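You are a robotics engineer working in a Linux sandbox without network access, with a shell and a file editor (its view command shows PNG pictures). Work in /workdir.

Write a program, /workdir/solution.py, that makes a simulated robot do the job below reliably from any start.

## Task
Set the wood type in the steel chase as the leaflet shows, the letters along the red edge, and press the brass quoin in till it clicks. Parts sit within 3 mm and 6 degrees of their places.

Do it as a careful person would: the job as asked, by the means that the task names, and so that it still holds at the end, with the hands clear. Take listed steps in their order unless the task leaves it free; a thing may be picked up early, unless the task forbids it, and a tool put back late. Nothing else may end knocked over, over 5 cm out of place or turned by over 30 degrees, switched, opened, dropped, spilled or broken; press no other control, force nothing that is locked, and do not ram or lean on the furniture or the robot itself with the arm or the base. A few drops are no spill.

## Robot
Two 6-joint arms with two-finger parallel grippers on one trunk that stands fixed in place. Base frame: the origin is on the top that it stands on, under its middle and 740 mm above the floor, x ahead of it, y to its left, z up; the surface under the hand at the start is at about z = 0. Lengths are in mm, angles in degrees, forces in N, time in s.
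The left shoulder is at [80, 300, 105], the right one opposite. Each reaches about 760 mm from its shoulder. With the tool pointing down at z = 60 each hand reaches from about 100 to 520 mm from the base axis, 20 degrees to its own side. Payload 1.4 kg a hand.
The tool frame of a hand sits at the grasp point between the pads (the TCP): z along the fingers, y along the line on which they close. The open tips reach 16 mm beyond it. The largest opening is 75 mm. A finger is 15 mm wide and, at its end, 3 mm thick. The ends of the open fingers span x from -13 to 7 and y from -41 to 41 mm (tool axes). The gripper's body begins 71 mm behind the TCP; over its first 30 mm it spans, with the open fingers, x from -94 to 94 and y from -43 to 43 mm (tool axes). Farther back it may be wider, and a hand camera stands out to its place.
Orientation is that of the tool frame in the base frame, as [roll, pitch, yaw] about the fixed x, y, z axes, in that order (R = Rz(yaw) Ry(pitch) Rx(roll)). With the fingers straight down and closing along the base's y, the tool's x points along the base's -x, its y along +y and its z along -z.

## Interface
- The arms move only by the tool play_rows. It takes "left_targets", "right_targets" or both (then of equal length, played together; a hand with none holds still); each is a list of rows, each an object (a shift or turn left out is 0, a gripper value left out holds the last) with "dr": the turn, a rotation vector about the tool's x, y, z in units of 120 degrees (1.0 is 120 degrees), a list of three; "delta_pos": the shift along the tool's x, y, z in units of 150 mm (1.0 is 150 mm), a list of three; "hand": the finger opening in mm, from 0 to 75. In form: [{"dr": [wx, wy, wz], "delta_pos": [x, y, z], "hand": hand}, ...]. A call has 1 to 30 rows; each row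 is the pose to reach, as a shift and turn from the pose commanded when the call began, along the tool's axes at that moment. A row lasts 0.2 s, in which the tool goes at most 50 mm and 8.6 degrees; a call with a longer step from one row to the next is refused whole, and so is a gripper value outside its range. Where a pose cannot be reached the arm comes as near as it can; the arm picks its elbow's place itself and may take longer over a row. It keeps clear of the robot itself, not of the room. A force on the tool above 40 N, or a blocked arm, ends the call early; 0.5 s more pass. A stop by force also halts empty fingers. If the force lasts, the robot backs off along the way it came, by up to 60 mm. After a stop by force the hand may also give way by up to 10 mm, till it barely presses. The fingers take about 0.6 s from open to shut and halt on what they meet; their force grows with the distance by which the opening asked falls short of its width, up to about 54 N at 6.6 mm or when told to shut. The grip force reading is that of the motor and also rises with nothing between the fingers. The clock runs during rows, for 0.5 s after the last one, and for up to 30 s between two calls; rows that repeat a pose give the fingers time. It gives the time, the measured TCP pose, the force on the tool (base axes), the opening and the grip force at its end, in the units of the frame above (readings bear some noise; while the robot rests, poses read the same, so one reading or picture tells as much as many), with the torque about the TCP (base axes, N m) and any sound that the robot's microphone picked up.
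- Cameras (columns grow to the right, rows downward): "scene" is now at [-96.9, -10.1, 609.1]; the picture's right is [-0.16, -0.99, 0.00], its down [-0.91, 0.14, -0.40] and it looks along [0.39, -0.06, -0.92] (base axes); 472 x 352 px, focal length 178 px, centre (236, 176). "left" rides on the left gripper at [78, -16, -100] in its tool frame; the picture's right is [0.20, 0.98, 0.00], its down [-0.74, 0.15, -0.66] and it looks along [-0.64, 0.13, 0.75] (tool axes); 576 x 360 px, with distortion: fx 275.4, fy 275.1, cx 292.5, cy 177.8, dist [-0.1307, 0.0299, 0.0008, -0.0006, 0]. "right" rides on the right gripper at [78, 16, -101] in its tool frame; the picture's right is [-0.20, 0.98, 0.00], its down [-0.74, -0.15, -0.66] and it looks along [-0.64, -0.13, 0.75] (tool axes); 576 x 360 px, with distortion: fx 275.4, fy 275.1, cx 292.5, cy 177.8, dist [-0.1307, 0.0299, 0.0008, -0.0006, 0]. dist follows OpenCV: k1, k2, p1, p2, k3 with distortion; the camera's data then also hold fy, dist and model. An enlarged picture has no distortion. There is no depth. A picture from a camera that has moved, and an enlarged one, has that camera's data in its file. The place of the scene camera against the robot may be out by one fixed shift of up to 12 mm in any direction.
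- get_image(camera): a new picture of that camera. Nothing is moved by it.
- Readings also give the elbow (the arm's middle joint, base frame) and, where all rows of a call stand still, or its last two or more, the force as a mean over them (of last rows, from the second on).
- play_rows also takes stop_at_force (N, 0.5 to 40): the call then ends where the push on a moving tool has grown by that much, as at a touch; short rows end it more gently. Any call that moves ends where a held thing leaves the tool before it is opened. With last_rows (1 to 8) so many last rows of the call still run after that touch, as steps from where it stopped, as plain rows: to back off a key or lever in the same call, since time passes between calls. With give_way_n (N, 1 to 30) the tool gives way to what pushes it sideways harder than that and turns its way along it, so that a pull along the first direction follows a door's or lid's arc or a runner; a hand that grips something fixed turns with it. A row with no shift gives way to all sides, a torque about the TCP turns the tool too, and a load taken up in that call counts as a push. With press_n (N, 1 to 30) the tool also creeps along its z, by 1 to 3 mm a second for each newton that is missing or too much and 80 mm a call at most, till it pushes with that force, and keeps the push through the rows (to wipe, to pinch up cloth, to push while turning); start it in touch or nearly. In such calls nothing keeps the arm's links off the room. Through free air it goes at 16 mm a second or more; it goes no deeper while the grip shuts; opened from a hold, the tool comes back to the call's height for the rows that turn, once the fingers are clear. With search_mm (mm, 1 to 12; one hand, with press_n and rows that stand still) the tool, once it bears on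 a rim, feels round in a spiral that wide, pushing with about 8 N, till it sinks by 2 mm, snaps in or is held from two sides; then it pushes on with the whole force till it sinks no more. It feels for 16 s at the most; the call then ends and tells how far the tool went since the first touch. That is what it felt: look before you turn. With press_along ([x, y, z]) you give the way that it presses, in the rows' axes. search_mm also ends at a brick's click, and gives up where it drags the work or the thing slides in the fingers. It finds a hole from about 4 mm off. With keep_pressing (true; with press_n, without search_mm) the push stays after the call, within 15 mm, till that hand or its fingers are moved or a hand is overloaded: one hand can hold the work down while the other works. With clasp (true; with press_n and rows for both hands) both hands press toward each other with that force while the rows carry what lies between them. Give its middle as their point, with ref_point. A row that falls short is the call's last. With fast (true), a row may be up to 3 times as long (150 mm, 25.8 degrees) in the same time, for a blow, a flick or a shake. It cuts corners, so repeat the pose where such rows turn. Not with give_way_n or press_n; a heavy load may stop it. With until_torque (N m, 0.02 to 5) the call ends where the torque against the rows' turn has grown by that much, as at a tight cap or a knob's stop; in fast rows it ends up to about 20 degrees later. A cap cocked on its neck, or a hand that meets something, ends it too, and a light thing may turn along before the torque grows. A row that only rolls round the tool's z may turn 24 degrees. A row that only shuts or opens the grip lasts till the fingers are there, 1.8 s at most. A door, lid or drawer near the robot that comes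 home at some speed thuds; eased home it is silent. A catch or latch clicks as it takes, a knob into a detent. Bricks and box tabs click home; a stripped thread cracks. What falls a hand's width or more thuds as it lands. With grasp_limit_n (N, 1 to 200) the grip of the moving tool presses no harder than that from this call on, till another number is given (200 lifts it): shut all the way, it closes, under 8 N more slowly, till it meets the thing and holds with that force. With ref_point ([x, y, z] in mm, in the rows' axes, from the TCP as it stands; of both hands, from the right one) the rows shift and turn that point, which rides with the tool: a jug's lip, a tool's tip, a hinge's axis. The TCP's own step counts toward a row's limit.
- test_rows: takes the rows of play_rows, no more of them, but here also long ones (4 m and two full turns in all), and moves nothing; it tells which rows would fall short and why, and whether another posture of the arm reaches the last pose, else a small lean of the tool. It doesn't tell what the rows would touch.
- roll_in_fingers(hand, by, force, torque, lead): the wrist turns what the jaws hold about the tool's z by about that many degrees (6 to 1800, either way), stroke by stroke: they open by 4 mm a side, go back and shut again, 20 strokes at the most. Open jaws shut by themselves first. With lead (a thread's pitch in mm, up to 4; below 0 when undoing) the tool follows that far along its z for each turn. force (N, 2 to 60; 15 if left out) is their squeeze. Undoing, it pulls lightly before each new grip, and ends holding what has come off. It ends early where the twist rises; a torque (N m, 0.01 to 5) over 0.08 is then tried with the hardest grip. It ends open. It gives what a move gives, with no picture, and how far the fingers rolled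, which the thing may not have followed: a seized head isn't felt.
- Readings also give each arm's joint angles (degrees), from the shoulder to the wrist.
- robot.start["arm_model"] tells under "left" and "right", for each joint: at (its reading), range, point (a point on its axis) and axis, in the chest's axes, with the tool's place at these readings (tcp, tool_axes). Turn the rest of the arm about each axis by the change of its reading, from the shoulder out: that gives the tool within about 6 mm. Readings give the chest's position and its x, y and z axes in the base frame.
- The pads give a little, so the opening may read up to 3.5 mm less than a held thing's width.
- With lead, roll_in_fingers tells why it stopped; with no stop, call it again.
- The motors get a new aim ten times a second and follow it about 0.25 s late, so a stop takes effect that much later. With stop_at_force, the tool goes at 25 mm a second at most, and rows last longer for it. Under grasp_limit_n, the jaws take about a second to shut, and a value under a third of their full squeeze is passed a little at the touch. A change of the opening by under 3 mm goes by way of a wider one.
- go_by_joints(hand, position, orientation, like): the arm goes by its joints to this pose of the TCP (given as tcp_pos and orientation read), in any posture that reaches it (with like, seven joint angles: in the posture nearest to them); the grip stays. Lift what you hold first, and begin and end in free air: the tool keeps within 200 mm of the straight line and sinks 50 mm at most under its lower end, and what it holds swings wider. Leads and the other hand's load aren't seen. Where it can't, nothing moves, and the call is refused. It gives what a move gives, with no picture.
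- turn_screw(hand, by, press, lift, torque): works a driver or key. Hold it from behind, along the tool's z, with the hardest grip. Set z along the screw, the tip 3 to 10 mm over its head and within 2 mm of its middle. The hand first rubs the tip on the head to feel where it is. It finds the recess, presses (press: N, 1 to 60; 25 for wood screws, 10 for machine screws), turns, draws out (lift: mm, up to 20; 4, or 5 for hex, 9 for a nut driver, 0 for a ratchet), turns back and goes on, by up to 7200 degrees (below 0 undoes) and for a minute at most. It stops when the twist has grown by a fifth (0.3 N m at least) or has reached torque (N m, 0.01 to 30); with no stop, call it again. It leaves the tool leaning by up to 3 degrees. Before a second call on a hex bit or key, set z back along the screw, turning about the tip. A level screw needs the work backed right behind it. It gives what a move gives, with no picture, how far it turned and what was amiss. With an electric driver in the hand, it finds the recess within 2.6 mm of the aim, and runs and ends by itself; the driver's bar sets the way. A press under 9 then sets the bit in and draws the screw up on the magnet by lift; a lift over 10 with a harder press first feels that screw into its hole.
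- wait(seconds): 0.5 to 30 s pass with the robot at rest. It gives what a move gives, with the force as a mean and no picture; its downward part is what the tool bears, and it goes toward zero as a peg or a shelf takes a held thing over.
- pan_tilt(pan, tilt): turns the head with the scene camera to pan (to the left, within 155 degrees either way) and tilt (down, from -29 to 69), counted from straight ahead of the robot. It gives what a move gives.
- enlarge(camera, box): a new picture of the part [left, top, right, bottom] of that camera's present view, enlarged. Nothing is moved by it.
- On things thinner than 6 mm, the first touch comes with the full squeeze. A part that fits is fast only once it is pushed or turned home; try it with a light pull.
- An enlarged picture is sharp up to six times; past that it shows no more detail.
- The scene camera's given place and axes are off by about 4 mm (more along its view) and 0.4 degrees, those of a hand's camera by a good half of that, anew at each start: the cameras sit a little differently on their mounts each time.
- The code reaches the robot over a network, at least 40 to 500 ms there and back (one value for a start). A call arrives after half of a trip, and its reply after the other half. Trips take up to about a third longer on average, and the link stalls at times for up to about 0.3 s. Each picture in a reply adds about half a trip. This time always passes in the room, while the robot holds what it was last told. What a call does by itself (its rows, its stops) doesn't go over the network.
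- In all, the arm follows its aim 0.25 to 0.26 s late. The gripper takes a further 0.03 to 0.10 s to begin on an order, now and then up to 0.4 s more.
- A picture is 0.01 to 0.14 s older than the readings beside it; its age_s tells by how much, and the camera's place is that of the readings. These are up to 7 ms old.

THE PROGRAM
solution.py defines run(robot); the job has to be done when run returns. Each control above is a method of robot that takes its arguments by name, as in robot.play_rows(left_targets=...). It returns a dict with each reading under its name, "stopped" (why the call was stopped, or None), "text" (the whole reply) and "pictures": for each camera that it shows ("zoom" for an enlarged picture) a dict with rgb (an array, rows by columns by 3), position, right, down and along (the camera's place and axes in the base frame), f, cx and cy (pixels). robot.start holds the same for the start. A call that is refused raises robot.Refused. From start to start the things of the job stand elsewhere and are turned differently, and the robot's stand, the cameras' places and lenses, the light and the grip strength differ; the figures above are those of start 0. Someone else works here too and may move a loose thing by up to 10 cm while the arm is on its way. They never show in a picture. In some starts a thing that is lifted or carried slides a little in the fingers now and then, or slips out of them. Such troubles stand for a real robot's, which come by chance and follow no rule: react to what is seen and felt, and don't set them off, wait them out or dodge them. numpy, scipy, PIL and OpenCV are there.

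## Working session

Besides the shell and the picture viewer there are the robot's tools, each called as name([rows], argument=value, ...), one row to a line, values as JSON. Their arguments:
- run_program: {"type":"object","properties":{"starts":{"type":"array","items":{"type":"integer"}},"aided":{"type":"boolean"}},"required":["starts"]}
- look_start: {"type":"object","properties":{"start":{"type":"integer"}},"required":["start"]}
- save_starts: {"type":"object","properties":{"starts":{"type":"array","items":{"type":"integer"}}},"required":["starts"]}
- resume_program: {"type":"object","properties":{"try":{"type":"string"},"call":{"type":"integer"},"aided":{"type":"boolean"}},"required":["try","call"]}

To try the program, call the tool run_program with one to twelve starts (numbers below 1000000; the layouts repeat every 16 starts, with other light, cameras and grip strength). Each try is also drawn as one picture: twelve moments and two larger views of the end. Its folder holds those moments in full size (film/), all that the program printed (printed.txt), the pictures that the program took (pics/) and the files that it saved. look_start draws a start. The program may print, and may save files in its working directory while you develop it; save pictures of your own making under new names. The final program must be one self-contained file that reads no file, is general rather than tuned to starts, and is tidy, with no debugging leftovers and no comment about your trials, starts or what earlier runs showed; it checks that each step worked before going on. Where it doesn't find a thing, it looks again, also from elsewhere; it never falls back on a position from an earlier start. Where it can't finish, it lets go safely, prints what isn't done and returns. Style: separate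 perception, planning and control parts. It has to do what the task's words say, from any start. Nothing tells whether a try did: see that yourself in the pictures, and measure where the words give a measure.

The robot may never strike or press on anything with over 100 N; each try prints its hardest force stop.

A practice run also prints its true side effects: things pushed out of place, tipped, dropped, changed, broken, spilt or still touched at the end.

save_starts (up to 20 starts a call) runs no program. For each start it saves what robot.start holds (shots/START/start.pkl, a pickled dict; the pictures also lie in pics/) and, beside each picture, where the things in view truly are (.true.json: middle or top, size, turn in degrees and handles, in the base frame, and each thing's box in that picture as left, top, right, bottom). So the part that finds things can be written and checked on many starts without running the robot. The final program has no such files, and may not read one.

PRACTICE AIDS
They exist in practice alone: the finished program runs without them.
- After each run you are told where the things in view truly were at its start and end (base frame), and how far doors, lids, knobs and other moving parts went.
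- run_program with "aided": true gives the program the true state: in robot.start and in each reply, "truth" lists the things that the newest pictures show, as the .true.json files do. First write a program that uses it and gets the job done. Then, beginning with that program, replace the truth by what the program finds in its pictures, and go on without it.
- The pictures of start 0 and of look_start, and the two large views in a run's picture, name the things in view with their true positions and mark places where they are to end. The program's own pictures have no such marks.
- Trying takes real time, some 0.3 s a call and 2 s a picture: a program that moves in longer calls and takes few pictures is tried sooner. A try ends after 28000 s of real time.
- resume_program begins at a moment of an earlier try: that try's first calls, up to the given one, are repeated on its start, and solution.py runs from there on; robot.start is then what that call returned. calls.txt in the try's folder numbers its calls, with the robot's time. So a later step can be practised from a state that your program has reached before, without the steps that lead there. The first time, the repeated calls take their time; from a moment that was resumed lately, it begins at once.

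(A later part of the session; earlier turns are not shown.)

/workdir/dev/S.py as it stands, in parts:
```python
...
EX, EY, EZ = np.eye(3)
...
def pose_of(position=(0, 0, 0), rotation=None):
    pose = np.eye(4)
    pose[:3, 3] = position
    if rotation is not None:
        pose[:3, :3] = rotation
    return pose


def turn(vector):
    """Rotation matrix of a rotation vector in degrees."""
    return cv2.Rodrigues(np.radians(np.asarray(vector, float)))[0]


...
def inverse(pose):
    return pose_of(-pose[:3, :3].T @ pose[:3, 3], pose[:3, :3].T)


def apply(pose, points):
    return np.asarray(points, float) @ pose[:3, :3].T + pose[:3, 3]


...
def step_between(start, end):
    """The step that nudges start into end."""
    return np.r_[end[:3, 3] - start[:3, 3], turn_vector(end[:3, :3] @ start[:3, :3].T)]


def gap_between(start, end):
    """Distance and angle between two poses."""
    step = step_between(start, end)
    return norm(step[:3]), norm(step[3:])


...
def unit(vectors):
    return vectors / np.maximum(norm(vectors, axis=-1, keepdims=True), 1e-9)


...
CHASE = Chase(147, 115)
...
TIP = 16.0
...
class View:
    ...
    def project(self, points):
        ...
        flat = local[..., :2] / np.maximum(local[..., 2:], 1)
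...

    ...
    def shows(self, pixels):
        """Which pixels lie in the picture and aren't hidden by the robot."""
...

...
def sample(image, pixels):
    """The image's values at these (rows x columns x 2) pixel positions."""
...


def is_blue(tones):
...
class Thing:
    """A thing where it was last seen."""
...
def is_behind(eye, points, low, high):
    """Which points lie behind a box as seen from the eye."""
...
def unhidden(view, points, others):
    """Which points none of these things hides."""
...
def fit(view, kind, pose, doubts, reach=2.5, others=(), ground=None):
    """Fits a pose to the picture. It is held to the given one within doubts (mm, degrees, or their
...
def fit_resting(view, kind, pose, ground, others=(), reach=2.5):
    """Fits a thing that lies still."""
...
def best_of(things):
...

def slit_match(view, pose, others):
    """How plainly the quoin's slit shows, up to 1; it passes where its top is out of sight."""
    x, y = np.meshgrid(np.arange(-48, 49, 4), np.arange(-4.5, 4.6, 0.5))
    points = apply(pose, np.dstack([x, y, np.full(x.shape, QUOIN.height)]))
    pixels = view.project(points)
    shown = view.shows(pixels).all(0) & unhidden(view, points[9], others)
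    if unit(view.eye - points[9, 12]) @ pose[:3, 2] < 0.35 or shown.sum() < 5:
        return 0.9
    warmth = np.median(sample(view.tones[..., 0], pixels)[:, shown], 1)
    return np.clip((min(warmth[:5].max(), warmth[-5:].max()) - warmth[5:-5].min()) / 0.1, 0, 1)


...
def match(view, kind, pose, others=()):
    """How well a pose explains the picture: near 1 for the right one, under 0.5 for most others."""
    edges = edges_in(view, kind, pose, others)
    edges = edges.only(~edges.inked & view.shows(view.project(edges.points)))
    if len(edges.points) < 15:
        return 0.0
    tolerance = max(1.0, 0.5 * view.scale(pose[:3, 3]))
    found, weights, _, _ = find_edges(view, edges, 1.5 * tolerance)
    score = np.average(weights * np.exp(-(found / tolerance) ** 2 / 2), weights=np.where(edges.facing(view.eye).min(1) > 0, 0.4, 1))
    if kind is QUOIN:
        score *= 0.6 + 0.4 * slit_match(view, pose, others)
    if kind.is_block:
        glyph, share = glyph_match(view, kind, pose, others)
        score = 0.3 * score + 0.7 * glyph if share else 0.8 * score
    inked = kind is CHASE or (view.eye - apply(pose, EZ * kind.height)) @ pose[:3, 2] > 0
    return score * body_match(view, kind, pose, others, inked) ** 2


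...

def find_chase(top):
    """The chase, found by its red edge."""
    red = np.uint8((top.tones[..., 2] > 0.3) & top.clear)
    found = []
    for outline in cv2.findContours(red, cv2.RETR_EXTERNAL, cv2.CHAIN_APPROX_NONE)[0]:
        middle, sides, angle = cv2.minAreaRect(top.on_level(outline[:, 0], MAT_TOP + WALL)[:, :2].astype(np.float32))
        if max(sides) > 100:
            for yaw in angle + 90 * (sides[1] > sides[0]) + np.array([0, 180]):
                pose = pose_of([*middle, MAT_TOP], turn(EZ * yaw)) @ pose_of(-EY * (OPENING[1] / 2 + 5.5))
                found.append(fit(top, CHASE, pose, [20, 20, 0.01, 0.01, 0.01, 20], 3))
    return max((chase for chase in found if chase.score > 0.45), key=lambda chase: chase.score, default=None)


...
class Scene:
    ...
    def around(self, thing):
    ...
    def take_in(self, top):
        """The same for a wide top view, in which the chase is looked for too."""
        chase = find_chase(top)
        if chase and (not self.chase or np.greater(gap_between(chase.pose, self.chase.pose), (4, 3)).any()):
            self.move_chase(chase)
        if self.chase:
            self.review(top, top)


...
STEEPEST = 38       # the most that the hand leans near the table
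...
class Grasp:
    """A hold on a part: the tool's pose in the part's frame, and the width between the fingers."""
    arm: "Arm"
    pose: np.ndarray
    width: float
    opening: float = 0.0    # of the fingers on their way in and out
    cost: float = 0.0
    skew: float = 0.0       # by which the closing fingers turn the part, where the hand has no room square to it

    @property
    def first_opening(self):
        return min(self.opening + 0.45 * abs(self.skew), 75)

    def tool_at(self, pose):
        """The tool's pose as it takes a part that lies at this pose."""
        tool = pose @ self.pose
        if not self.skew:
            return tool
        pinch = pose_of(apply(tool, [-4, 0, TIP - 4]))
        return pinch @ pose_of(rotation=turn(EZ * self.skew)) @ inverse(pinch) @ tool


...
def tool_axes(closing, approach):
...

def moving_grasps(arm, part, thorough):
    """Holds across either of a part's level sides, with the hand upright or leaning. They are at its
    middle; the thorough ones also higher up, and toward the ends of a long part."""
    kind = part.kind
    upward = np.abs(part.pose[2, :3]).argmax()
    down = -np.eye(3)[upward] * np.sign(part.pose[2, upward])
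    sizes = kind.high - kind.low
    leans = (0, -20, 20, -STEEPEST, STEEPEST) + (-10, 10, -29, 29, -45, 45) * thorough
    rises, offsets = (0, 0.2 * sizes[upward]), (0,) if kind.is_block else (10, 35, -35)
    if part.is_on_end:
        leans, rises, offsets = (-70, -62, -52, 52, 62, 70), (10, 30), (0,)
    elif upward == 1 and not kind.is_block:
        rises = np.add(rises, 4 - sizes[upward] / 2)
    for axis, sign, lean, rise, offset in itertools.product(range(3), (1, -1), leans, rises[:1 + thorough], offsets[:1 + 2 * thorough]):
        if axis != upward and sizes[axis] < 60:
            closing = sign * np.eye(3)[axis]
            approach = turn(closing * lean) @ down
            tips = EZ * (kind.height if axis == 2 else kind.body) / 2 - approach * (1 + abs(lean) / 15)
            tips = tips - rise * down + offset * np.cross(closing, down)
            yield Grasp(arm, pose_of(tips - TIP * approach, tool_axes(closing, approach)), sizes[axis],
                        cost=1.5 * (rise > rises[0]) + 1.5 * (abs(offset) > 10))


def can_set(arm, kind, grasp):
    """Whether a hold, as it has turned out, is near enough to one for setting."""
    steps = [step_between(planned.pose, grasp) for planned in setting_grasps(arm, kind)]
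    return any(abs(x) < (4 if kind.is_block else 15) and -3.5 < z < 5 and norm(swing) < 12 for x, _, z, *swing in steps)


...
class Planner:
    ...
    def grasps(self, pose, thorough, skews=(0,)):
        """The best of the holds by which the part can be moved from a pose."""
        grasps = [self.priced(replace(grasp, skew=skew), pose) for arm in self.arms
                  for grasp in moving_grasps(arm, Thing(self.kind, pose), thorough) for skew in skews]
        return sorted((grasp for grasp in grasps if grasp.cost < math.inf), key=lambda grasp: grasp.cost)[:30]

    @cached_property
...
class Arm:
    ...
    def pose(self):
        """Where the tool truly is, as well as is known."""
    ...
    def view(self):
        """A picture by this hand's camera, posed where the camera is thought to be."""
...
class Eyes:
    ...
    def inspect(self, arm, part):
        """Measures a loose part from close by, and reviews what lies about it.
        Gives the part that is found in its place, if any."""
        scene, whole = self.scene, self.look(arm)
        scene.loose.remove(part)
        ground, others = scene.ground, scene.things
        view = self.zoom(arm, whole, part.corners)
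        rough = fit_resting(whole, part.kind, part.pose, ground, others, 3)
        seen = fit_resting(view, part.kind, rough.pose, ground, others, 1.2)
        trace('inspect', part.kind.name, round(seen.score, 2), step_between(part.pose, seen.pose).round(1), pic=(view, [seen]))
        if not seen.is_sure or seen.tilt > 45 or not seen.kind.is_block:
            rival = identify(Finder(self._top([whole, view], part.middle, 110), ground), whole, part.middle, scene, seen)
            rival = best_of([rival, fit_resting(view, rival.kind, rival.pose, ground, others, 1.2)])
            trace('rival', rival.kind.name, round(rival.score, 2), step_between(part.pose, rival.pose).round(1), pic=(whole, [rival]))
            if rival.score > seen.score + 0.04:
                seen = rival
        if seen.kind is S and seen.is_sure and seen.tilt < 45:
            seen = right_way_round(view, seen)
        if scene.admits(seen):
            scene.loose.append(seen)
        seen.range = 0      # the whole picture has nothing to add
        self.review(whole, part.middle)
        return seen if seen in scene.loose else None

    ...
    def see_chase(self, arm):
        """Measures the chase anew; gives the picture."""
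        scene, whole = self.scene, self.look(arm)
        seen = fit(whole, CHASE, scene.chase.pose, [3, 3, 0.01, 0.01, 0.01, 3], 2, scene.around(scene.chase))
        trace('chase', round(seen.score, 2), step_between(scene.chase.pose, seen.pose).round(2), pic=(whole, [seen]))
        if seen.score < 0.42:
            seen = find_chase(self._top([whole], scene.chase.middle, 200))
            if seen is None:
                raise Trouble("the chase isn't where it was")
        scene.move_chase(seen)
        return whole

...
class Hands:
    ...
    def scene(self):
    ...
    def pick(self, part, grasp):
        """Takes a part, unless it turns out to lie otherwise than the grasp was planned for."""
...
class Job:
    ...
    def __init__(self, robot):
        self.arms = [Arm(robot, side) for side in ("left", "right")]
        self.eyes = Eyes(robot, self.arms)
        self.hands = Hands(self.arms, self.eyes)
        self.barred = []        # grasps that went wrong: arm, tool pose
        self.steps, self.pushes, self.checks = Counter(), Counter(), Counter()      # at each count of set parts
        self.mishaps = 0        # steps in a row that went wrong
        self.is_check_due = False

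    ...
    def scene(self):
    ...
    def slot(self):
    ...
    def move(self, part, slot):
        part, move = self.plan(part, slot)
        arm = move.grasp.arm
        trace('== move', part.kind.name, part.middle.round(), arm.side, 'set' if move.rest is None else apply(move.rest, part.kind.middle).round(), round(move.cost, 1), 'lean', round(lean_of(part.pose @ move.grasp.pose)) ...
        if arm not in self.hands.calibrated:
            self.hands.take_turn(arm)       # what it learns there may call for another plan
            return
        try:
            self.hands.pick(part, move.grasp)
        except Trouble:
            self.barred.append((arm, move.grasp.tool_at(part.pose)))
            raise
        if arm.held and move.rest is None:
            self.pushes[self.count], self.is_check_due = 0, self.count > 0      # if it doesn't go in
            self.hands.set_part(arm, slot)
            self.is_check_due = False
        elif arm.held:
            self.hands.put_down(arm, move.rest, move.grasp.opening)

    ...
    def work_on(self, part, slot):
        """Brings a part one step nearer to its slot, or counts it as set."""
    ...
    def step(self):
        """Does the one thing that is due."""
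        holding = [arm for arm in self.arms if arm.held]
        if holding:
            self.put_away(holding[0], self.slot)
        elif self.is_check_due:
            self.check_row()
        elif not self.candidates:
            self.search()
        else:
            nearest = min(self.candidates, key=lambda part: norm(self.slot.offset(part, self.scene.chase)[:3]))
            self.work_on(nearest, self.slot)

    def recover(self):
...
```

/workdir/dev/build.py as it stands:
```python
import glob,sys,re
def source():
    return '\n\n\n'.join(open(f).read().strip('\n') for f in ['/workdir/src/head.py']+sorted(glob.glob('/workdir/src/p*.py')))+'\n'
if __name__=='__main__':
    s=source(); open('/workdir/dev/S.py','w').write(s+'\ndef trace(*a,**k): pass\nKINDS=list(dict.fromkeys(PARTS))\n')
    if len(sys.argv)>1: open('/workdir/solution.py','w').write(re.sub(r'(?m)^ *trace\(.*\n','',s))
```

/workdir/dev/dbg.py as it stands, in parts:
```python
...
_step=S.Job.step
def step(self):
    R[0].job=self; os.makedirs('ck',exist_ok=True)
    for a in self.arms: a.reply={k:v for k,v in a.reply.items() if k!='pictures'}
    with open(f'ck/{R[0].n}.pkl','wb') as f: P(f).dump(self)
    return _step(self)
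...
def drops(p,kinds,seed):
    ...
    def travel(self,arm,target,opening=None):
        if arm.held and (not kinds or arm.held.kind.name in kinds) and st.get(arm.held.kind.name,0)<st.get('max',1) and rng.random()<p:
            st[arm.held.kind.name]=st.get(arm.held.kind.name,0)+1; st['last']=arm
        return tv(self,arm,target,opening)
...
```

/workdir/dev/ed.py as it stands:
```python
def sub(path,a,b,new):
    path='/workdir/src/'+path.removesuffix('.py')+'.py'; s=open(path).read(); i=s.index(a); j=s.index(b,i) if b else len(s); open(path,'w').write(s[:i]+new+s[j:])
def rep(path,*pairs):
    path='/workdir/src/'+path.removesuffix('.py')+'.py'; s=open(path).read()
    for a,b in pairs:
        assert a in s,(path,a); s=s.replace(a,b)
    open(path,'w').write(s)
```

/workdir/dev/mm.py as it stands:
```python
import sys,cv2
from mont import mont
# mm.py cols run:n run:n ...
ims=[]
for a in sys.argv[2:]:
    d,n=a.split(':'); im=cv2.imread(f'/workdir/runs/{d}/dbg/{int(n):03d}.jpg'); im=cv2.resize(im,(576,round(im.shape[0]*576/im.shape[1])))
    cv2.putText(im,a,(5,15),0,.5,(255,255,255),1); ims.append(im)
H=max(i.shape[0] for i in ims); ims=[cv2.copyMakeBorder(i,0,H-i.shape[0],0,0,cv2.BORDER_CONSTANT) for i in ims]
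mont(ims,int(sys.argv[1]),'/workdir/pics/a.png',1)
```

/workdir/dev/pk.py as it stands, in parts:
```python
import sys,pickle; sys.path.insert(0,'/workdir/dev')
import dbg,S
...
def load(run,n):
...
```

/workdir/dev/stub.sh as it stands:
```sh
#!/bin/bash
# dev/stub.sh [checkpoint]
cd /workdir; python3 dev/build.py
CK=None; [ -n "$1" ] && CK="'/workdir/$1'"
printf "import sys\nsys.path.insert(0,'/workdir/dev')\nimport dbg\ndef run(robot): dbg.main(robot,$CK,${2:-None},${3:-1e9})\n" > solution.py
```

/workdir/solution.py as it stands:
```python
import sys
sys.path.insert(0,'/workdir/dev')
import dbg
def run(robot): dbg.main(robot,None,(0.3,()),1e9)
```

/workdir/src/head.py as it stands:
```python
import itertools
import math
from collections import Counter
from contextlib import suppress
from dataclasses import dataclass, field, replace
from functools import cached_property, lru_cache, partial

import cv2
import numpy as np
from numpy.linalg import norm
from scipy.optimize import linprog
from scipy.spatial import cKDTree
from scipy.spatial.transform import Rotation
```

View /workdir/pics/a.png

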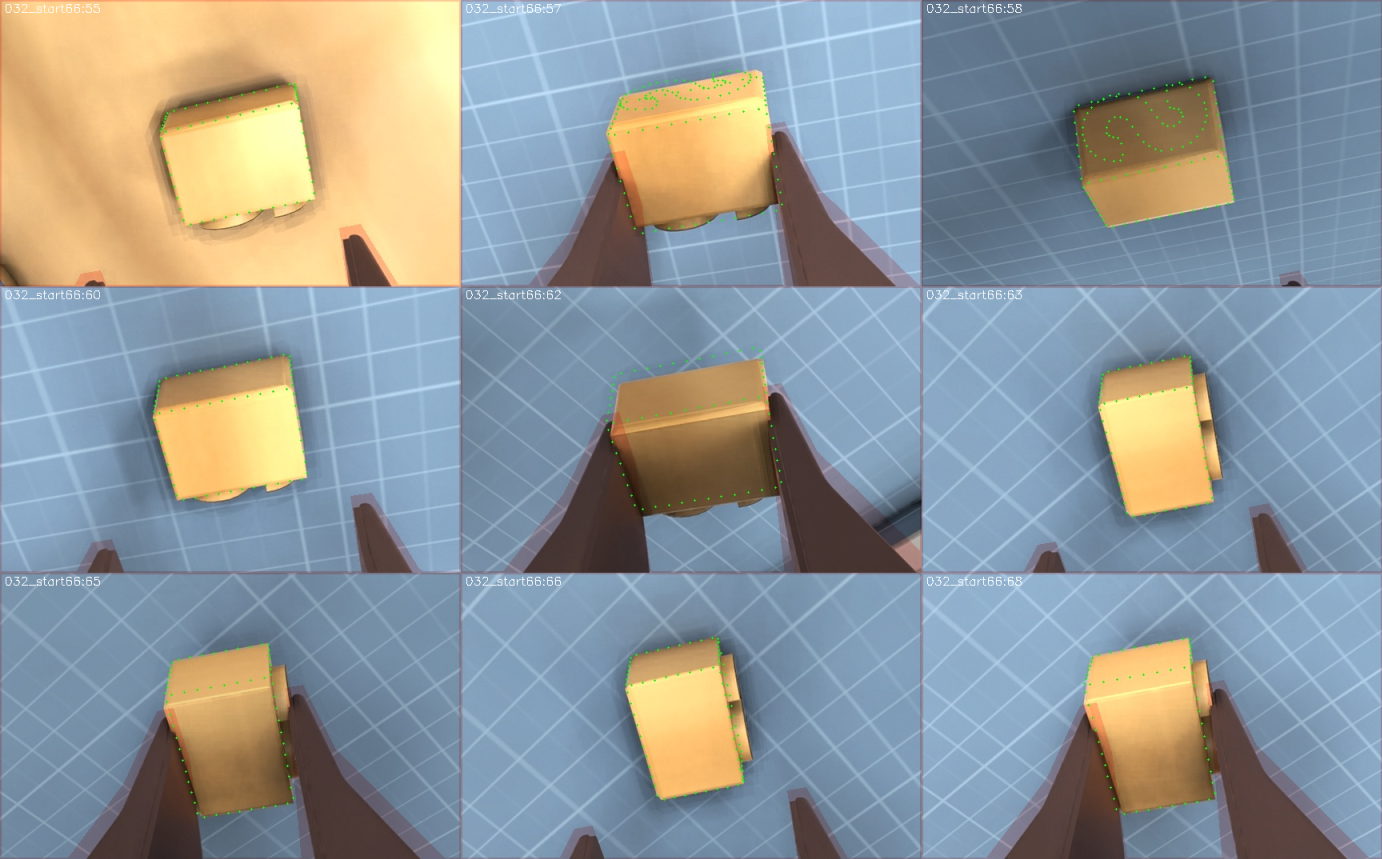

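```bash
cd /workdir && cat > /tmp/e.py <<'E'
import sys; sys.path.insert(0,'/workdir/dev')
from ed import *
rep('p3_things',
('''def slit_match(''','''def relief_match(view, kind, pose, others):
    """How plainly a glyph that is seen edge on or from behind stands out of its block against the mat, up to 1."""
    points, ink = kind.face
    points, eye = points[ink > 0.6][::5] - EZ, apply(inverse(pose), view.eye)
    (low, high), = kind.solids
    points = apply(pose, points[~is_behind(eye, points + 60 * unit(points - eye), low - 0.6, high + 0.6)])
    if len(points) < 6:
        return 0.7
    pixels = view.project(points)[None]
    shown = view.shows(pixels[0]) & unhidden(view, points, others)
    return 1 - is_blue(sample(view.tones, pixels)[0][shown]).mean() if shown.sum() > 5 else 0.7


def slit_match('''),
('''if share else 0.8 * score''','''if share else (0.6 + 0.26 * relief_match(view, kind, pose, others)) * score'''))
rep('p6_plans',
('''        return sorted((grasp for grasp in grasps if grasp.cost < math.inf), key=lambda grasp: grasp.cost)[:30]
''','''        best = sorted((grasp for grasp in grasps if grasp.cost < math.inf), key=lambda grasp: grasp.cost)
        return [grasp for rank, grasp in enumerate(best) if rank < 20 or grasp.is_plain]
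'''),
('''    skew: float = 0.0 ''','''    is_plain: bool = True   # one of the few that every search tries
    skew: float = 0.0 '''))
sub('p6_plans','def moving_grasps','def can_set','''def moving_grasps(arm, part):
    """Holds across either of a part's level sides, with the hand upright or leaning. The plain ones are
    at its middle; others are higher up, or toward the ends of a long part."""
    kind = part.kind
    upward = np.abs(part.pose[2, :3]).argmax()
    down = -np.eye(3)[upward] * np.sign(part.pose[2, upward])
    sizes = kind.high - kind.low
    leans = (0, 10, 20, 29, STEEPEST, 45)
    rises, offsets = (0, 0.2 * sizes[upward]), (0,) if kind.is_block else (10, 35, -35)
    if part.is_on_end:
        leans, rises, offsets = (52, 62, 70), (10, 30), (0,)
    elif upward == 1 and not kind.is_block:
        rises = np.add(rises, 4 - sizes[upward] / 2)
    leans = sorted({*leans, *np.negative(leans)})
    for axis, sign, lean, rise, offset in itertools.product(range(3), (1, -1), leans, rises, offsets):
        if axis != upward and sizes[axis] < 60:
            closing = sign * np.eye(3)[axis]
            approach = turn(closing * lean) @ down
            tips = EZ * (kind.height if axis == 2 else kind.body) / 2 - approach * (1 + abs(lean) / 15)
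            tips = tips - rise * down + offset * np.cross(closing, down)
            cost = 1.5 * (rise > rises[0]) + 1.5 * (abs(offset) > 10)
            yield Grasp(arm, pose_of(tips - TIP * approach, tool_axes(closing, approach)), sizes[axis],
                        cost=cost, is_plain=not cost and abs(lean) not in (10, 29, 45))


''')
rep('p6_plans',('''for grasp in moving_grasps(arm, Thing(self.kind, pose), thorough) for skew in skews]''','''for grasp in moving_grasps(arm, Thing(self.kind, pose)) if thorough or grasp.is_plain for skew in skews]'''))
rep('pa_job',('''        try:
            self.hands.pick(part, move.grasp)
        except Trouble:
            self.barred.append((arm, move.grasp.tool_at(part.pose)))
            raise
''','''        self.barred.append((arm, move.grasp.tool_at(part.pose)))
        self.hands.pick(part, move.grasp)
'''),('# grasps that went wrong: arm, tool pose','# grasps that were tried for this slot: arm, tool pose'))
E
python3 /tmp/e.py; python3 dev/build.py; cat > dev/t40.py <<'E'
import sys; sys.path.insert(0,'/workdir/dev')
from pk import *
import itertools
ROTS=[R.as_matrix().round() for R in Rotation.create_group('O')]
def hyps(v,th,sc,kinds):
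    out=[]
    others=[o for o in sc.things if norm(o.middle-th.middle)>12]
    for kind in kinds:
        for R in ROTS:
            rot=th.pose[:3,:3]@R
            s=fit_resting(v,kind,pose_of(th.middle-rot@kind.middle,rot),sc.ground,others,2.5)
            out.append((round(float(s.score),2),kind.name,s.pose[:3,2].round(1).tolist(),s))
    out.sort(key=lambda e:-e[0]); seen=[]; res=[]
    for e in out:
        k=(e[1],tuple(np.round(e[2])))
        if k not in seen: seen.append(k); res.append(e)
    return res
if __name__=='__main__':
  for a in sys.argv[1:]:
    run,n=a.split(':'); _,v,ths,sc=load(run,int(n)); r=hyps(v,ths[0],sc,[ths[0].kind])
    right=v.pose[:3,0]; down=v.pose[:3,1]
    print(a,[(e[0],e[1],'R%.1f D%.1f Z%.1f'%(right@e[2],down@e[2],e[2][2])) for e in r[:3]])
E
python3 dev/t40.py 032_start66:{55,58,60,63,66}; grep -hE "DROP|inspect .* 0\.[0-6]|rival [A-Zbwp]" runs/032_start{65,68,72}/trace.txt | grep -vE "strip|quoin" | cut -c1-100
```

```text
032_start66:55 [(0.6, 'S', 'R-0.3 D-0.9 Z0.0'), (0.45, 'S', 'R0.3 D0.9 Z-0.0'), (0.22, 'S', 'R1.0 D-0.2 Z0.0')]
032_start66:58 [(0.57, 'S', 'R0.2 D0.2 Z0.0'), (0.43, 'S', 'R-0.1 D-1.0 Z-1.0'), (0.38, 'S', 'R0.1 D1.0 Z1.0')]
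032_start66:60 [(0.59, 'S', 'R0.2 D0.7 Z0.0'), (0.56, 'S', 'R-0.2 D-0.7 Z-0.0'), (0.53, 'S', 'R0.0 D-0.7 Z-1.0')]
032_start66:63 [(0.71, 'S', 'R1.0 D-0.2 Z0.0'), (0.5, 'S', 'R-1.0 D0.2 Z-0.0'), (0.32, 'S', 'R0.1 D0.7 Z-0.0')]
032_start66:66 [(0.65, 'S', 'R1.0 D-0.2 Z-0.0'), (0.45, 'S', 'R-1.0 D0.2 Z0.0'), (0.39, 'S', 'R-0.0 D-0.7 Z-1.0')]
[189] DROP Y 19 21 
[199] inspect Y 0.91 [ 0.2 -0.1  0.  -0.  -0.   0.2] #20
[222] inspect K 0.89 [ 1.8  0.6  0.5  1.1 -2.2  0.3] #25
[251] inspect O 0.91 [-0.3  0.2  0.  -0.  -0.  -1.3] #30
[280] inspect O 0.91 [-0.3  0.2  0.  -0.  -0.  -0.6] #35
[291] DROP O 8 10 
[305] inspect O 0.91 [-0.6  0.5  0.  -0.  -0.   1.9] #39
[309] inspect O 0.93 [ 1.  -0.7 -0.  -0.   0.   0.1] #40
[331] inspect O 0.91 [-0.5  0.4  0.  -0.  -0.  -1.3] #42
[360] inspect P 0.92 [0.  0.6 0.  0.  0.  1.5] #47
[382] inspect S 0.92 [-0.7  0.4  0.   0.  -0.   1.7] #52
[386] inspect S 0.93 [ 0.   0.1  0.  -0.   0.   0.1] #53
[410] inspect S 0.92 [-1.8  0.3  0.  -0.  -0.  -0.4] #55
[496] inspect bat 0.92 [-0.1  0.3  0.3  0.4 -0.5  0.2] #74
[539] inspect word 0.88 [-0.2 -0.1  0.2 -0.2 -0.1 -0.2] #81
[565] inspect word 0.89 [-0.4  0.4  0.   0.  -0.  -0.2] #83
[574] DROP word 9 11 
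[628] inspect word 0.03 [ 1.5  5.5  0.  -0.   0.  11.6] #89
[628] rival word 0.8 [  1.9   3.5 -15.   66.6  60.5  -1.1] #90
[638] inspect word 0.87 [-0.4  0.5  0.   0.  -0.  -0.2] #92
[677] DROP pumpkin 4 6 
[65] inspect Y 0.9 [-0.2 -0.3  0.3 -0.3  0.4  0.2] #4
[86] inspect Y 0.91 [ 0.6  0.2  0.   0.  -0.   0. ] #6
[95] DROP Y 4 6 
[105] inspect Y 0.91 [ 0.1  0.8  0.   0.  -0.   0.6] #8
[137] inspect K 0.87 [-0.6  0.5  0.1  0.7  0.2  0.1] #13
[185] inspect O 0.9 [-0.1 -0.3  0.3 -0.8 -0.1 -1.1] #20
[216] inspect O 0.92 [ 0.  -0.1  0.  -0.  -0.   0.1] #25
[246] DROP P 6 8 
[314] DROP S 4 6 
[324] inspect S 0.62 [ 0.2 -0.1 -0.   0.   0.   0.6] #42
[324] rival S 0.62 [ 0.1 -0.1 -0.   0.   0.   0.6] #43
[347] inspect S 0.34 [ 8.5  5.3  0.   0.   0.  -0.4] #45
[347] rival S 0.6 [  -8.8   -4.7   -0.    -0.    -0.  -179.5] #46
[351] inspect S 0.6 [-0.7 -0.1  0.  -0.  -0.  -0.8] #47
[351] rival S 0.61 [-0.7 -0.1 -0.  -0.  -0.  -0.7] #48
[375] inspect S 0.91 [ 0.8 -0.2  0.   0.  -0.   0.3] #50
[375] rival S 0.91 [ 0.8 -0.2  0.   0.  -0.   0.2] #51
[396] inspect S 0.92 [ 1.6  1.1  0.   0.  -0.   0.4] #53
[468] inspect bat 0.93 [-0.2  0.2  0.   0.  -0.   0.4] #70
[502] DROP bat 6 8 
[534] inspect bat 0.92 [ 0.   0.2  0.   0.  -0.   0.5] #77
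[559] inspect bat 0.75 [ 0.4  2.8  0.6  2.   1.5 -2. ] #83
[645] inspect word 0.88 [ 0.5  0.6  0.  -0.  -0.   0.1] #97
[687] inspect pumpkin 0.89 [-0.   0.2  0.2  0.1  0.1 -0.4] #104
[694] DROP pumpkin 6 8 
[702] rival pumpkin 0.25 [-15.9 -14.2   0.   -0.    0.  129.3] #106
[730] inspect pumpkin 0.88 [ 0.1  0.3  0.   0.  -0.   0.1] #109
[752] inspect pumpkin 0.89 [ 0.6  0.5  0.   0.  -0.   0.1] #111
[241] inspect K 0.9 [ 0.2  0.1  0.  -0.  -0.   0.2] #21
[265] inspect K 0.9 [ 0.3  1.   0.   0.  -0.   0.4] #23
[294] inspect O 0.92 [-0.1 -0.7  0.  -1.4  0.4 -0.4] #28
[330] inspect O 0.9 [-0.1  0.2  0.   0.  -0.  -0.5] #33
[341] DROP O 4 6 
[353] inspect O 0.92 [-0.5 -0.1  0.   0.  -0.   0.6] #35
[428] inspect P 0.91 [-1.   0.6  0.   0.  -0.   0.1] #44
[453] inspect S 0.91 [ 0.2  0.   0.2  0.1 -0.9 -0.7] #49
[473] inspect S 0.93 [-1.  -1.6  0.   0.  -0.   0.6] #51
[484] DROP S 1 3 
[530] inspect S 0.93 [-0.  -0.2  0.   0.  -0.   0.5] #57
[653] inspect bat 0.91 [-0.1  0.3  0.1  0.  -0.1 -0.1] #79
[661] DROP bat 8 10 
[673] inspect bat 0.16 [-0.7 -0.9 -0.1 -0.3 -0.2  3.1] #81
[673] rival bat 0.87 [-0.2 -9.8  0.3  0.4 -0.   0.9] #82
[677] inspect bat 0.87 [-0.   0.  -0.1  0.1  0.   0. ] #83
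[707] inspect bat 0.92 [ 1.4  5.1  0.   0.  -0.   0.4] #85
[730] inspect bat 0.7 [ 0.   0.5  0.  -0.   0.  -1.1] #89
[730] rival bat 0.93 [  0.    0.4   0.    0.    0.  178.9] #90
[734] inspect bat -0.17 [ 0.6  0.3 -0.   0.   0.  -0.1] #91
[734] rival word 0.16 [-7.6 25.3 -0.   0.   0.   4.7] #92
[738] inspect bat 0.93 [ 0.2  0.2  0.   0.  -0.1  0.3] #93
[776] inspect word 0.9 [-0.2 -0.2  0.   0.   0.   0.1] #100
[785] DROP word 4 6 
[883] inspect word 0.9 [-0.6 -0.7  0.   0.   0.   0.1] #107
[916] inspect pumpkin 0.93 [-0.2 -0.1  0.5 -0.6  0.2 -0.1] #114
[928] DROP pumpkin 36 38 
[938] inspect pumpkin 0.91 [-0.3  0.4  0.   0.  -0.  -0.3] #116
```

```bash
cd /workdir && awk '/DROP bat/{f=1} /== move word/{f=0} f' runs/032_start68/trace.txt | grep -vE "settle|look |seed" | cut -c1-150 | head -90
```

```text
[502] DROP bat 6 8 
[503] TROUBLE the bat slipped out of the left hand 
[507] chase 0.77 [-0.07 -0.12 -0.    0.   -0.   -0.06] #73
[508] row #74
[508]    level/amiss 0.55 [ 0.   0.6 -0.   0.   0.  -0.5] 0.29 [ 2.2 -0.3  4.5 -0.  -4.3 -0. ] 
[508]    in row strip 0.55 [ 0.   0.6 -0.   0.   0.  -0.5] 
[512] scan [228. 106.   6.] 1 ['bat'] #75
[530] rejudge pumpkin 0.88 0 -> pumpkin 0.88 [ 168. -236.   16.] 0 
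[530] survey 15 [] #76
[530] step 7 bat None 0 
[530] == move bat [263. -34.  16.] left set 1.7 lean 0 0.0 
[534] inspect bat 0.92 [ 0.   0.2  0.   0.  -0.   0.5] #77
[538] gripped 28.7 30 53.3 
[542] chase 0.47 [ 0.09  1.29 -0.   -0.    0.    0.13] #78
[543] fit_held 0.89 [-0.2 -0.1 -0.3] across 0.3 swing -0.3 
[543] held bat 0.89 28.7 #79
[546] down [-2.5 -9.4 -0.1 -0.1  0.1  0. ] [ 0.  -0.1  4.5] 
[550] chase 0.44 [-0.42 -0.19 -0.   -0.    0.   -0.5 ] #80
[551] check bat 0.93 [ -2.6 -10.1   0.1   0.   -0.1   0.3] #81
[551] step 7 bat None 0 
[551] == move bat [241. 129.  19.] left [376. 210.  16.] 8.0 lean 0 0 
[555] inspect bat 0.74 [-1.6  5.8  5.5 17.1 -1.3  6.1] #82
[555] step 7 bat None 0 
[555] == move bat [240. 132.  24.] left set 4.4 lean 17 0.0 
[559] inspect bat 0.75 [ 0.4  2.8  0.6  2.   1.5 -2. ] #83
[564] gripped 29.0 30 52.6 
[568] chase 0.49 [ 0.22  0.32 -0.   -0.    0.    0.35] #84
[569] fit_held 0.82 [-4.2 -0.3  1.1] across 2.9 swing -16.5 
[569] held bat 0.82 29.0 #85
[569] TROUBLE the bat has shifted in the fingers 
[575] fit_held 0.91 [-1.7 -0.   1.3] across 0.7 swing -2.9 
[575] held bat 0.91 29.0 #86
[584] chase 0.39 [-0.42 -0.42  0.   -0.   -0.   -0.14] #87
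[584] TROUBLE the chase isn't where it was 
[585] step 7 bat None 0 
[585] == move bat [398.  92.  16.] left set 1.7 lean 0 0.0 
[589] inspect bat 0.91 [-1.2 -1.3  0.  -0.   0.  -0.8] #88
[594] gripped 29.0 30 53.1 
[598] chase 0.45 [ 0.22 -0.24 -0.   -0.    0.    0.2 ] #89
[599] fit_held 0.89 [-0.  -0.1 -0.5] across 0.3 swing 0.1 
[599] held bat 0.89 29.0 #90
[602] down [-1.4 -9.1 -0.3  0.4 -0.1 -0.2] [-0.1 -0.4  4.7] 
[606] chase 0.44 [-0.2  -0.16 -0.   -0.    0.   -0.37] #91
[607] check bat 0.92 [-1.8 -9.5  0.1  0.  -0.1  0.1] #92
[607] step 7 bat 9.5 0 
[613] pushed [ 0.4 -1.2  0.1 -0.2  0.4 -0.3] [-1.5  1.  -0.8] 
[615] chase 0.53 [-0.42 -0.09 -0.   -0.    0.   -0.04] #93
[616] check bat 0.9 [-1.7  0.1  0.   0.1 -0.1  0.1] #94
[616] step 7 bat -0.1 1 
[616] step 8 word None 0 
```

```bash
cd /workdir && grep -E "\] chase" runs/032_start68/trace.txt | awk '{printf "%s ", $3}'; python3 dev/mm.py 2 032_start68:75 032_start68:80 032_start68:81 032_start68:82 032_start68:87 032_start68:92
```

```text
0.7 0.69 0.71 0.7 0.75 0.73 0.78 0.76 0.77 0.78 0.79 0.79 0.79 0.76 0.72 0.73 0.75 0.77 0.77 0.47 0.44 0.49 0.39 0.45 0.44 0.53 0.66 0.51 0.62 0.59 0.69 0.74 0.76 0.75 0.75 0.79 0.75 0.76 0.75 
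```

View /workdir/pics/a.png

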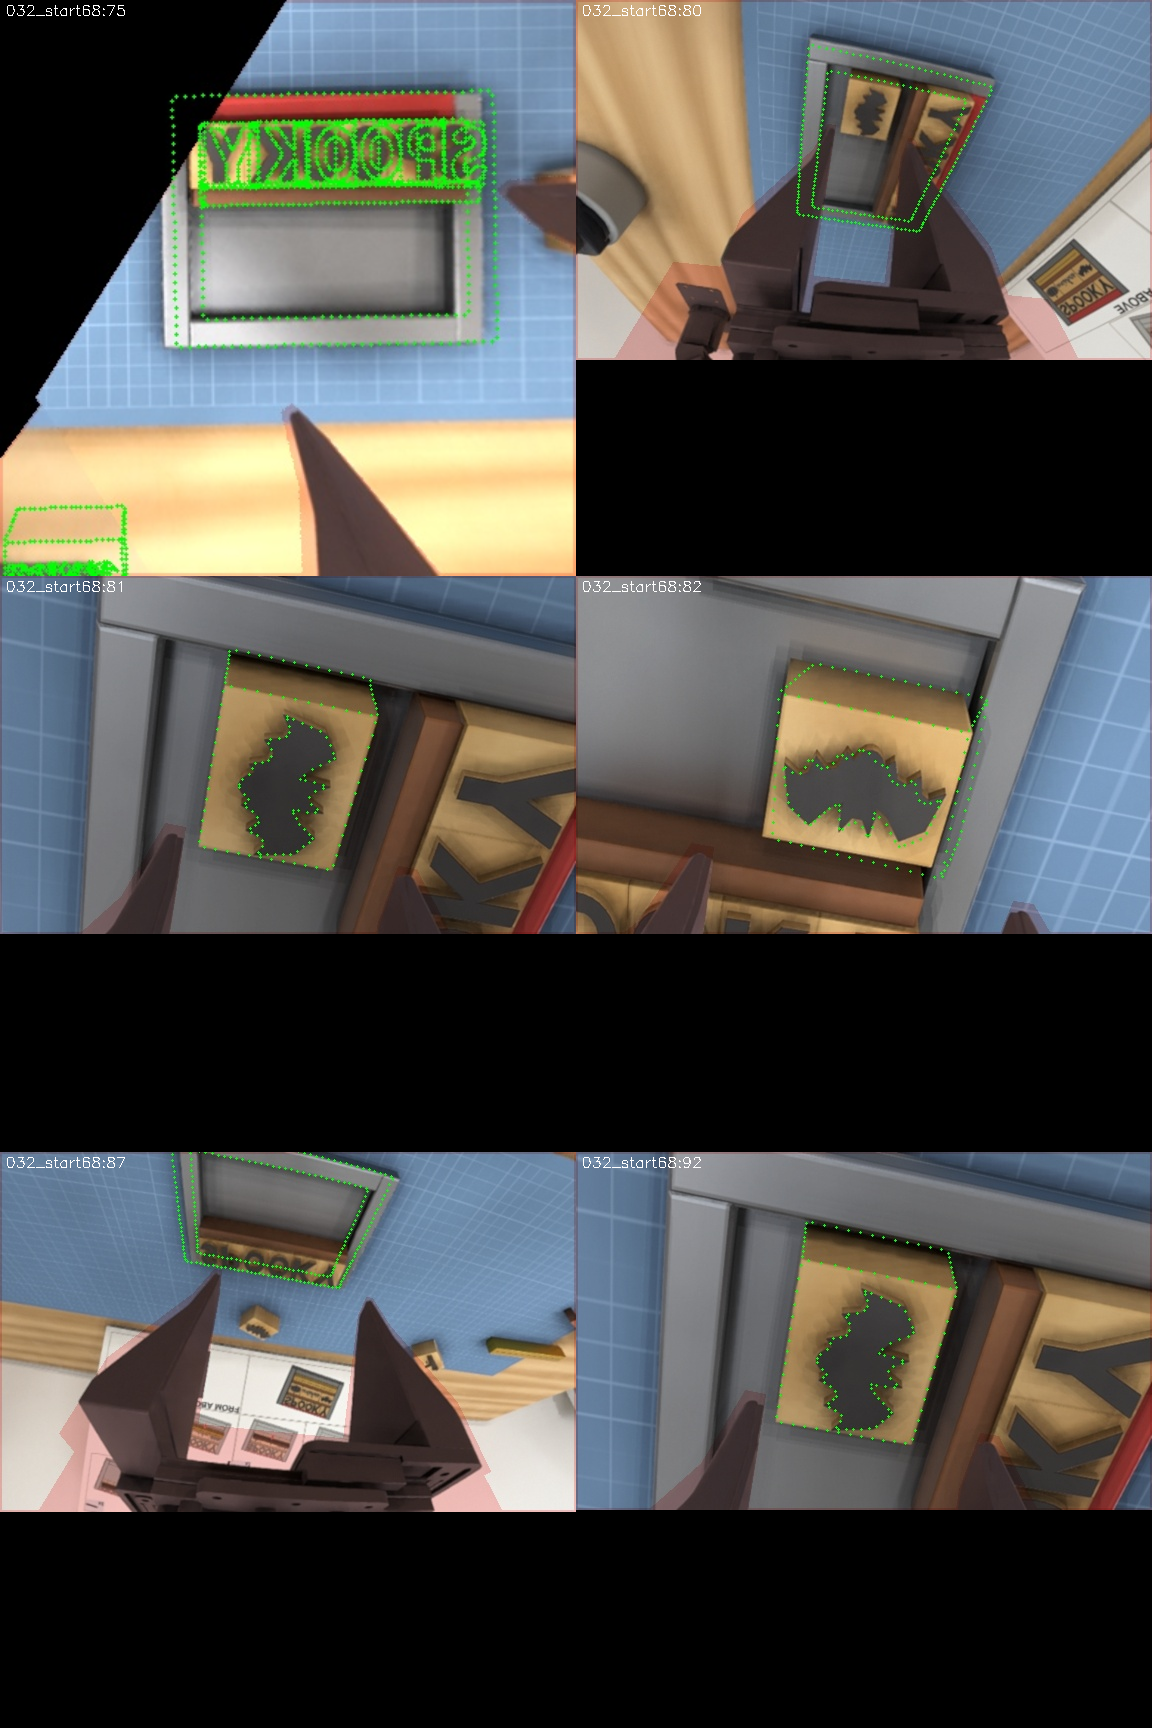

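```bash
cd /workdir && cat > /tmp/e.py <<'E'
import sys; sys.path.insert(0,'/workdir/dev')
from ed import *
rep('p3_things',
('''def find_chase(top):
''','''def fit_chase(view, pose, others=()):
    """Fits the chase. Its rims run side by side, so a poor fit is tried again from poses round about."""
    def fitted(x, y):
        return fit(view, CHASE, pose @ pose_of([x, y, 0]), [5, 5, 0.01, 0.01, 0.01, 5], 2, others)

    seen = fitted(0, 0)
    if seen.score < 0.66:
        other = best_of(fitted(x, y) for x, y in ((-8, 0), (-4, 0), (4, 0), (8, 0), (0, -4), (0, 4)))
        seen = other if other.score > seen.score + 0.05 else seen
    return seen


def find_chase(top):
'''),
('found.append(fit(top, CHASE, pose, [20, 20, 0.01, 0.01, 0.01, 20], 3))','found.append(fit_chase(top, fit(top, CHASE, pose, [20, 20, 0.01, 0.01, 0.01, 20], 3).pose))'))
rep('p4_scene',('''        if chase and (not self.chase or np.greater(gap_between(chase.pose, self.chase.pose), (4, 3)).any()):
''','''        if chase and (not self.chase or np.greater(gap_between(chase.pose, self.chase.pose), (4, 3)).any()
                      and chase.score > match(top, CHASE, self.chase.pose) + 0.2):
'''))
rep('p8_eyes',('seen = fit(whole, CHASE, scene.chase.pose, [3, 3, 0.01, 0.01, 0.01, 3], 2, scene.around(scene.chase))','seen = fit_chase(whole, scene.chase.pose, scene.around(scene.chase))'))
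E
python3 /tmp/e.py; python3 dev/build.py; cat > /tmp/t.py <<'E'
import sys; sys.path.insert(0,'/workdir/dev')
from pk import *
good=load('032_start68',73)[2][0].pose
a,v,ths,sc=load('032_start68',75); c=find_chase(v); print(c.score,step_between(good,c.pose),match(v,CHASE,good))
for n in (78,80,84,87,89,91,93):
    a,v,ths,sc=load('032_start68',n); c=fit_chase(v,sc.chase.pose,sc.around(sc.chase)); print(n,round(c.score,2),step_between(good,sc.chase.pose)[:2],step_between(good,c.pose))
E
python3 /tmp/t.py; echo; awk '/DROP S/{f=1} f' runs/032_start72/trace.txt | grep -E "DROP|TROUBLE|== move|scan|survey|rival|check " | cut -c1-130 | head -70
```

```text
0.7244632153732927 [ 0.55 -0.25 -0.    0.    0.    0.03] 0.6058749693761101
78 0.67 [ 0.63 -5.96] [ 0.56 -0.16 -0.    0.    0.    0.12]
80 0.68 [ 0.72 -4.67] [ 0.61 -0.1  -0.    0.    0.    0.07]
84 0.68 [ 0.31 -4.85] [ 0.49 -0.1  -0.    0.    0.    0.11]
87 0.73 [ 0.53 -4.53] [ 0.06  0.13 -0.    0.    0.    0.01]
89 0.68 [ 0.53 -4.53] [ 0.52 -0.1  -0.    0.    0.    0.06]
91 0.69 [ 0.74 -4.77] [ 0.48 -0.16 -0.    0.    0.    0.05]
93 0.75 [ 0.54 -4.93] [ 0.13 -0.1  -0.    0.    0.   -0.07]

[484] DROP S 1 3 
[485] TROUBLE the S slipped out of the left hand 
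[494] scan [256. 203.   6.] 1 ['S'] #54
[522] survey 25 [] #55
[522] == move S [290. 408.  16.] left [346. 368.  16.] 6.3 lean 0 0 
[526] == move S [289. 408.  16.] left set 1.8 lean 0 0.0 
[538] TROUBLE the S slipped out of the left hand 
[547] scan [255. 204.   6.] 1 ['S'] #60
[575] survey 25 [] #61
[575] == move S [308. 371.  16.] left set 1.8 lean 0 0.0 
[603] check S 0.93 [ 0.  -0.7  0.   0.1 -0.1 -0. ] #66
[607] == move strip [441. 418.  15.] left set 2.2 lean 0 0.0 
[611] rival strip 0.83 [ 0.5 -0.2  0.   0.   0.  -0.1] #70
[634] check strip 0.59 [  0.  -10.    0.    0.    0.   -0.1] #74
[645] check strip 0.65 [ 0.   0.1 -0.   0.1  0.   0.2] #76
[649] == move bat [147.  36.  13.] left [246.  28.  16.] 6.6 lean 0 0 
[661] DROP bat 8 10 
[662] TROUBLE the bat slipped out of the left hand 
[667] scan [176.  60.   6.] 1 [] #80
[667] == move bat [151.  55.  14.] right [246.  28.  16.] 6.5 lean 8 0 
[673] rival bat 0.87 [-0.2 -9.8  0.3  0.4 -0.   0.9] #82
[673] == move bat [151.  45.  14.] right [246.  28.  16.] 6.5 lean 8 0 
[701] == move bat [246.  25.  16.] left set 2.0 lean 0 0.0 
[717] TROUBLE the bat slipped out of the left hand 
[726] scan [237. 202.   6.] 1 [] #88
[726] == move bat [238.  70.  16.] left set 3.0 lean 0 0.0 
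[730] rival bat 0.93 [  0.    0.4   0.    0.    0.  178.9] #90
[730] == move bat [118. 198.  10.] left [346.  28.  16.] 8.8 lean 20 0 
[734] rival word 0.16 [-7.6 25.3 -0.   0.   0.   4.7] #92
[734] == move bat [238.  70.  16.] left set 2.0 lean 0 0.0 
[755] check bat 0.93 [  0.2 -10.5   0.1   0.   -0.1   0.1] #97
[771] check bat 0.91 [ 0.1  0.2  0.   0.1 -0.2 -0.1] #99
[771] == move word [374. 500.  16.] left set 1.9 lean 0 0.0 
[785] DROP word 4 6 
[786] TROUBLE the word slipped out of the left hand 
[795] scan [220. 203.   6.] 1 ['word'] #103
[823] survey 25 ['word'] #104
[851] survey 25 ['word'] #105
[879] survey 25 [] #106
[879] == move word [379. 470.  16.] left set 1.9 lean 0 0.0 
[901] check word 0.91 [  0.1 -10.3   0.   -0.   -0.1  -0.3] #111
[912] check word 0.89 [-0.1 -0.   0.   0.1 -0.1 -0.1] #113
[912] == move pumpkin [455.  49.  16.] left [386.  68.  16.] 7.4 lean 10 0 
[928] DROP pumpkin 36 38 
[929] TROUBLE the pumpkin slipped out of the left hand 
[934] scan [369.  80.   6.] 1 [] #115
[934] == move pumpkin [373.  77.  16.] left set 1.8 lean 0 0.0 
[959] check pumpkin 0.92 [ -0.1 -11.    0.1   0.   -0.1  -0.3] #120
[968] check pumpkin 0.91 [ 0.6 -0.   0.   0.1 -0.1 -0.2] #122
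[972] == move strip [ 296. -142.   15.] right [286. -12.  15.] 6.6 lean 0 0 
[978] rival strip 0.82 [ 0.2 -0.1  0.  -0.  -0.   0. ] #126
[999] == move strip [287. -14.  15.] left set 2.0 lean 0 0.0 
[1005] rival strip 0.85 [  0.9   4.2  -0.    0.   -0.  179.7] #129
[1014] DROP strip 14 16 
[1015] TROUBLE the strip slipped out of the left hand 
[1024] scan [220. 202.   6.] 1 ['strip'] #132
[1052] survey 25 [] #133
[1052] == move strip [234. 144.  22.] right [266. -12.  66.] 19.6 lean 45 0 
[1058] rival strip 0.46 [-8.3 27.7  0.1 -0.  -0.   2.5] #135
[1064] TROUBLE the fingers didn't close on the strip 
[1066] == move strip [231. 141.  22.] left [266. -12.  66.] 23.0 lean 45 0 
[1072] rival strip 0.81 [ 11.2   5.1  -3.7  15.4 -88.8  -1.3] #137
[1072] == move strip [233. 145.  27.] left [326. 408.  15.] 8.3 lean 0 0 
[1077] rival strip 0.63 [-0.4  1.2  0.   0.  -0.1 -0.1] #139
[1096] == move strip [327. 407.  15.] left set 2.0 lean 0 0.0 
[1100] rival strip 0.82 [  0.2   2.4  -0.    0.   -0.  179.7] #142
[1128] check strip 0.59 [-0.  -9.   0.   0.  -0.   0.2] #146
[1142] check strip 0.68 [0. 0. 0. 0. 0. 0.] #148
[1146] == move quoin [373. 235.  16.] left set 2.0 lean 0 0.0 
[1150] rival quoin 0.76 [ 0.7 -0.7  0.   0.  -0.   0. ] #152
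```

```bash
cd /workdir && cat > /tmp/e.py <<'E'
import sys; sys.path.insert(0,'/workdir/dev')
from ed import *
rep('p8_eyes',('if not seen.is_sure or seen.tilt > 45 or not seen.kind.is_block:','if seen.score < 0.85 or seen.tilt > 45 or not seen.kind.is_block:'))
rep('pa_job',('''            nearest = min(self.candidates, key=lambda part: norm(self.slot.offset(part, self.scene.chase)[:3]))
            self.work_on(nearest, self.slot)
''','''            self.work_on(min(self.candidates, key=self.remoteness), self.slot)
'''),
('''    def step(self):''','''    def remoteness(self, part):
        """How far a part is from the slot that is due; a doubtful one counts as much farther."""
        return norm(self.slot.offset(part, self.scene.chase)[:3]) * (1 if part.is_sure else 4)

    def step(self):'''))
E
python3 /tmp/e.py; sed -i "s/st.get('max',1)/(2 if kinds else 1)/" dev/dbg.py; dev/stub.sh "" "(0.7,('strip','quoin'))"
```

```text
(no output)
```

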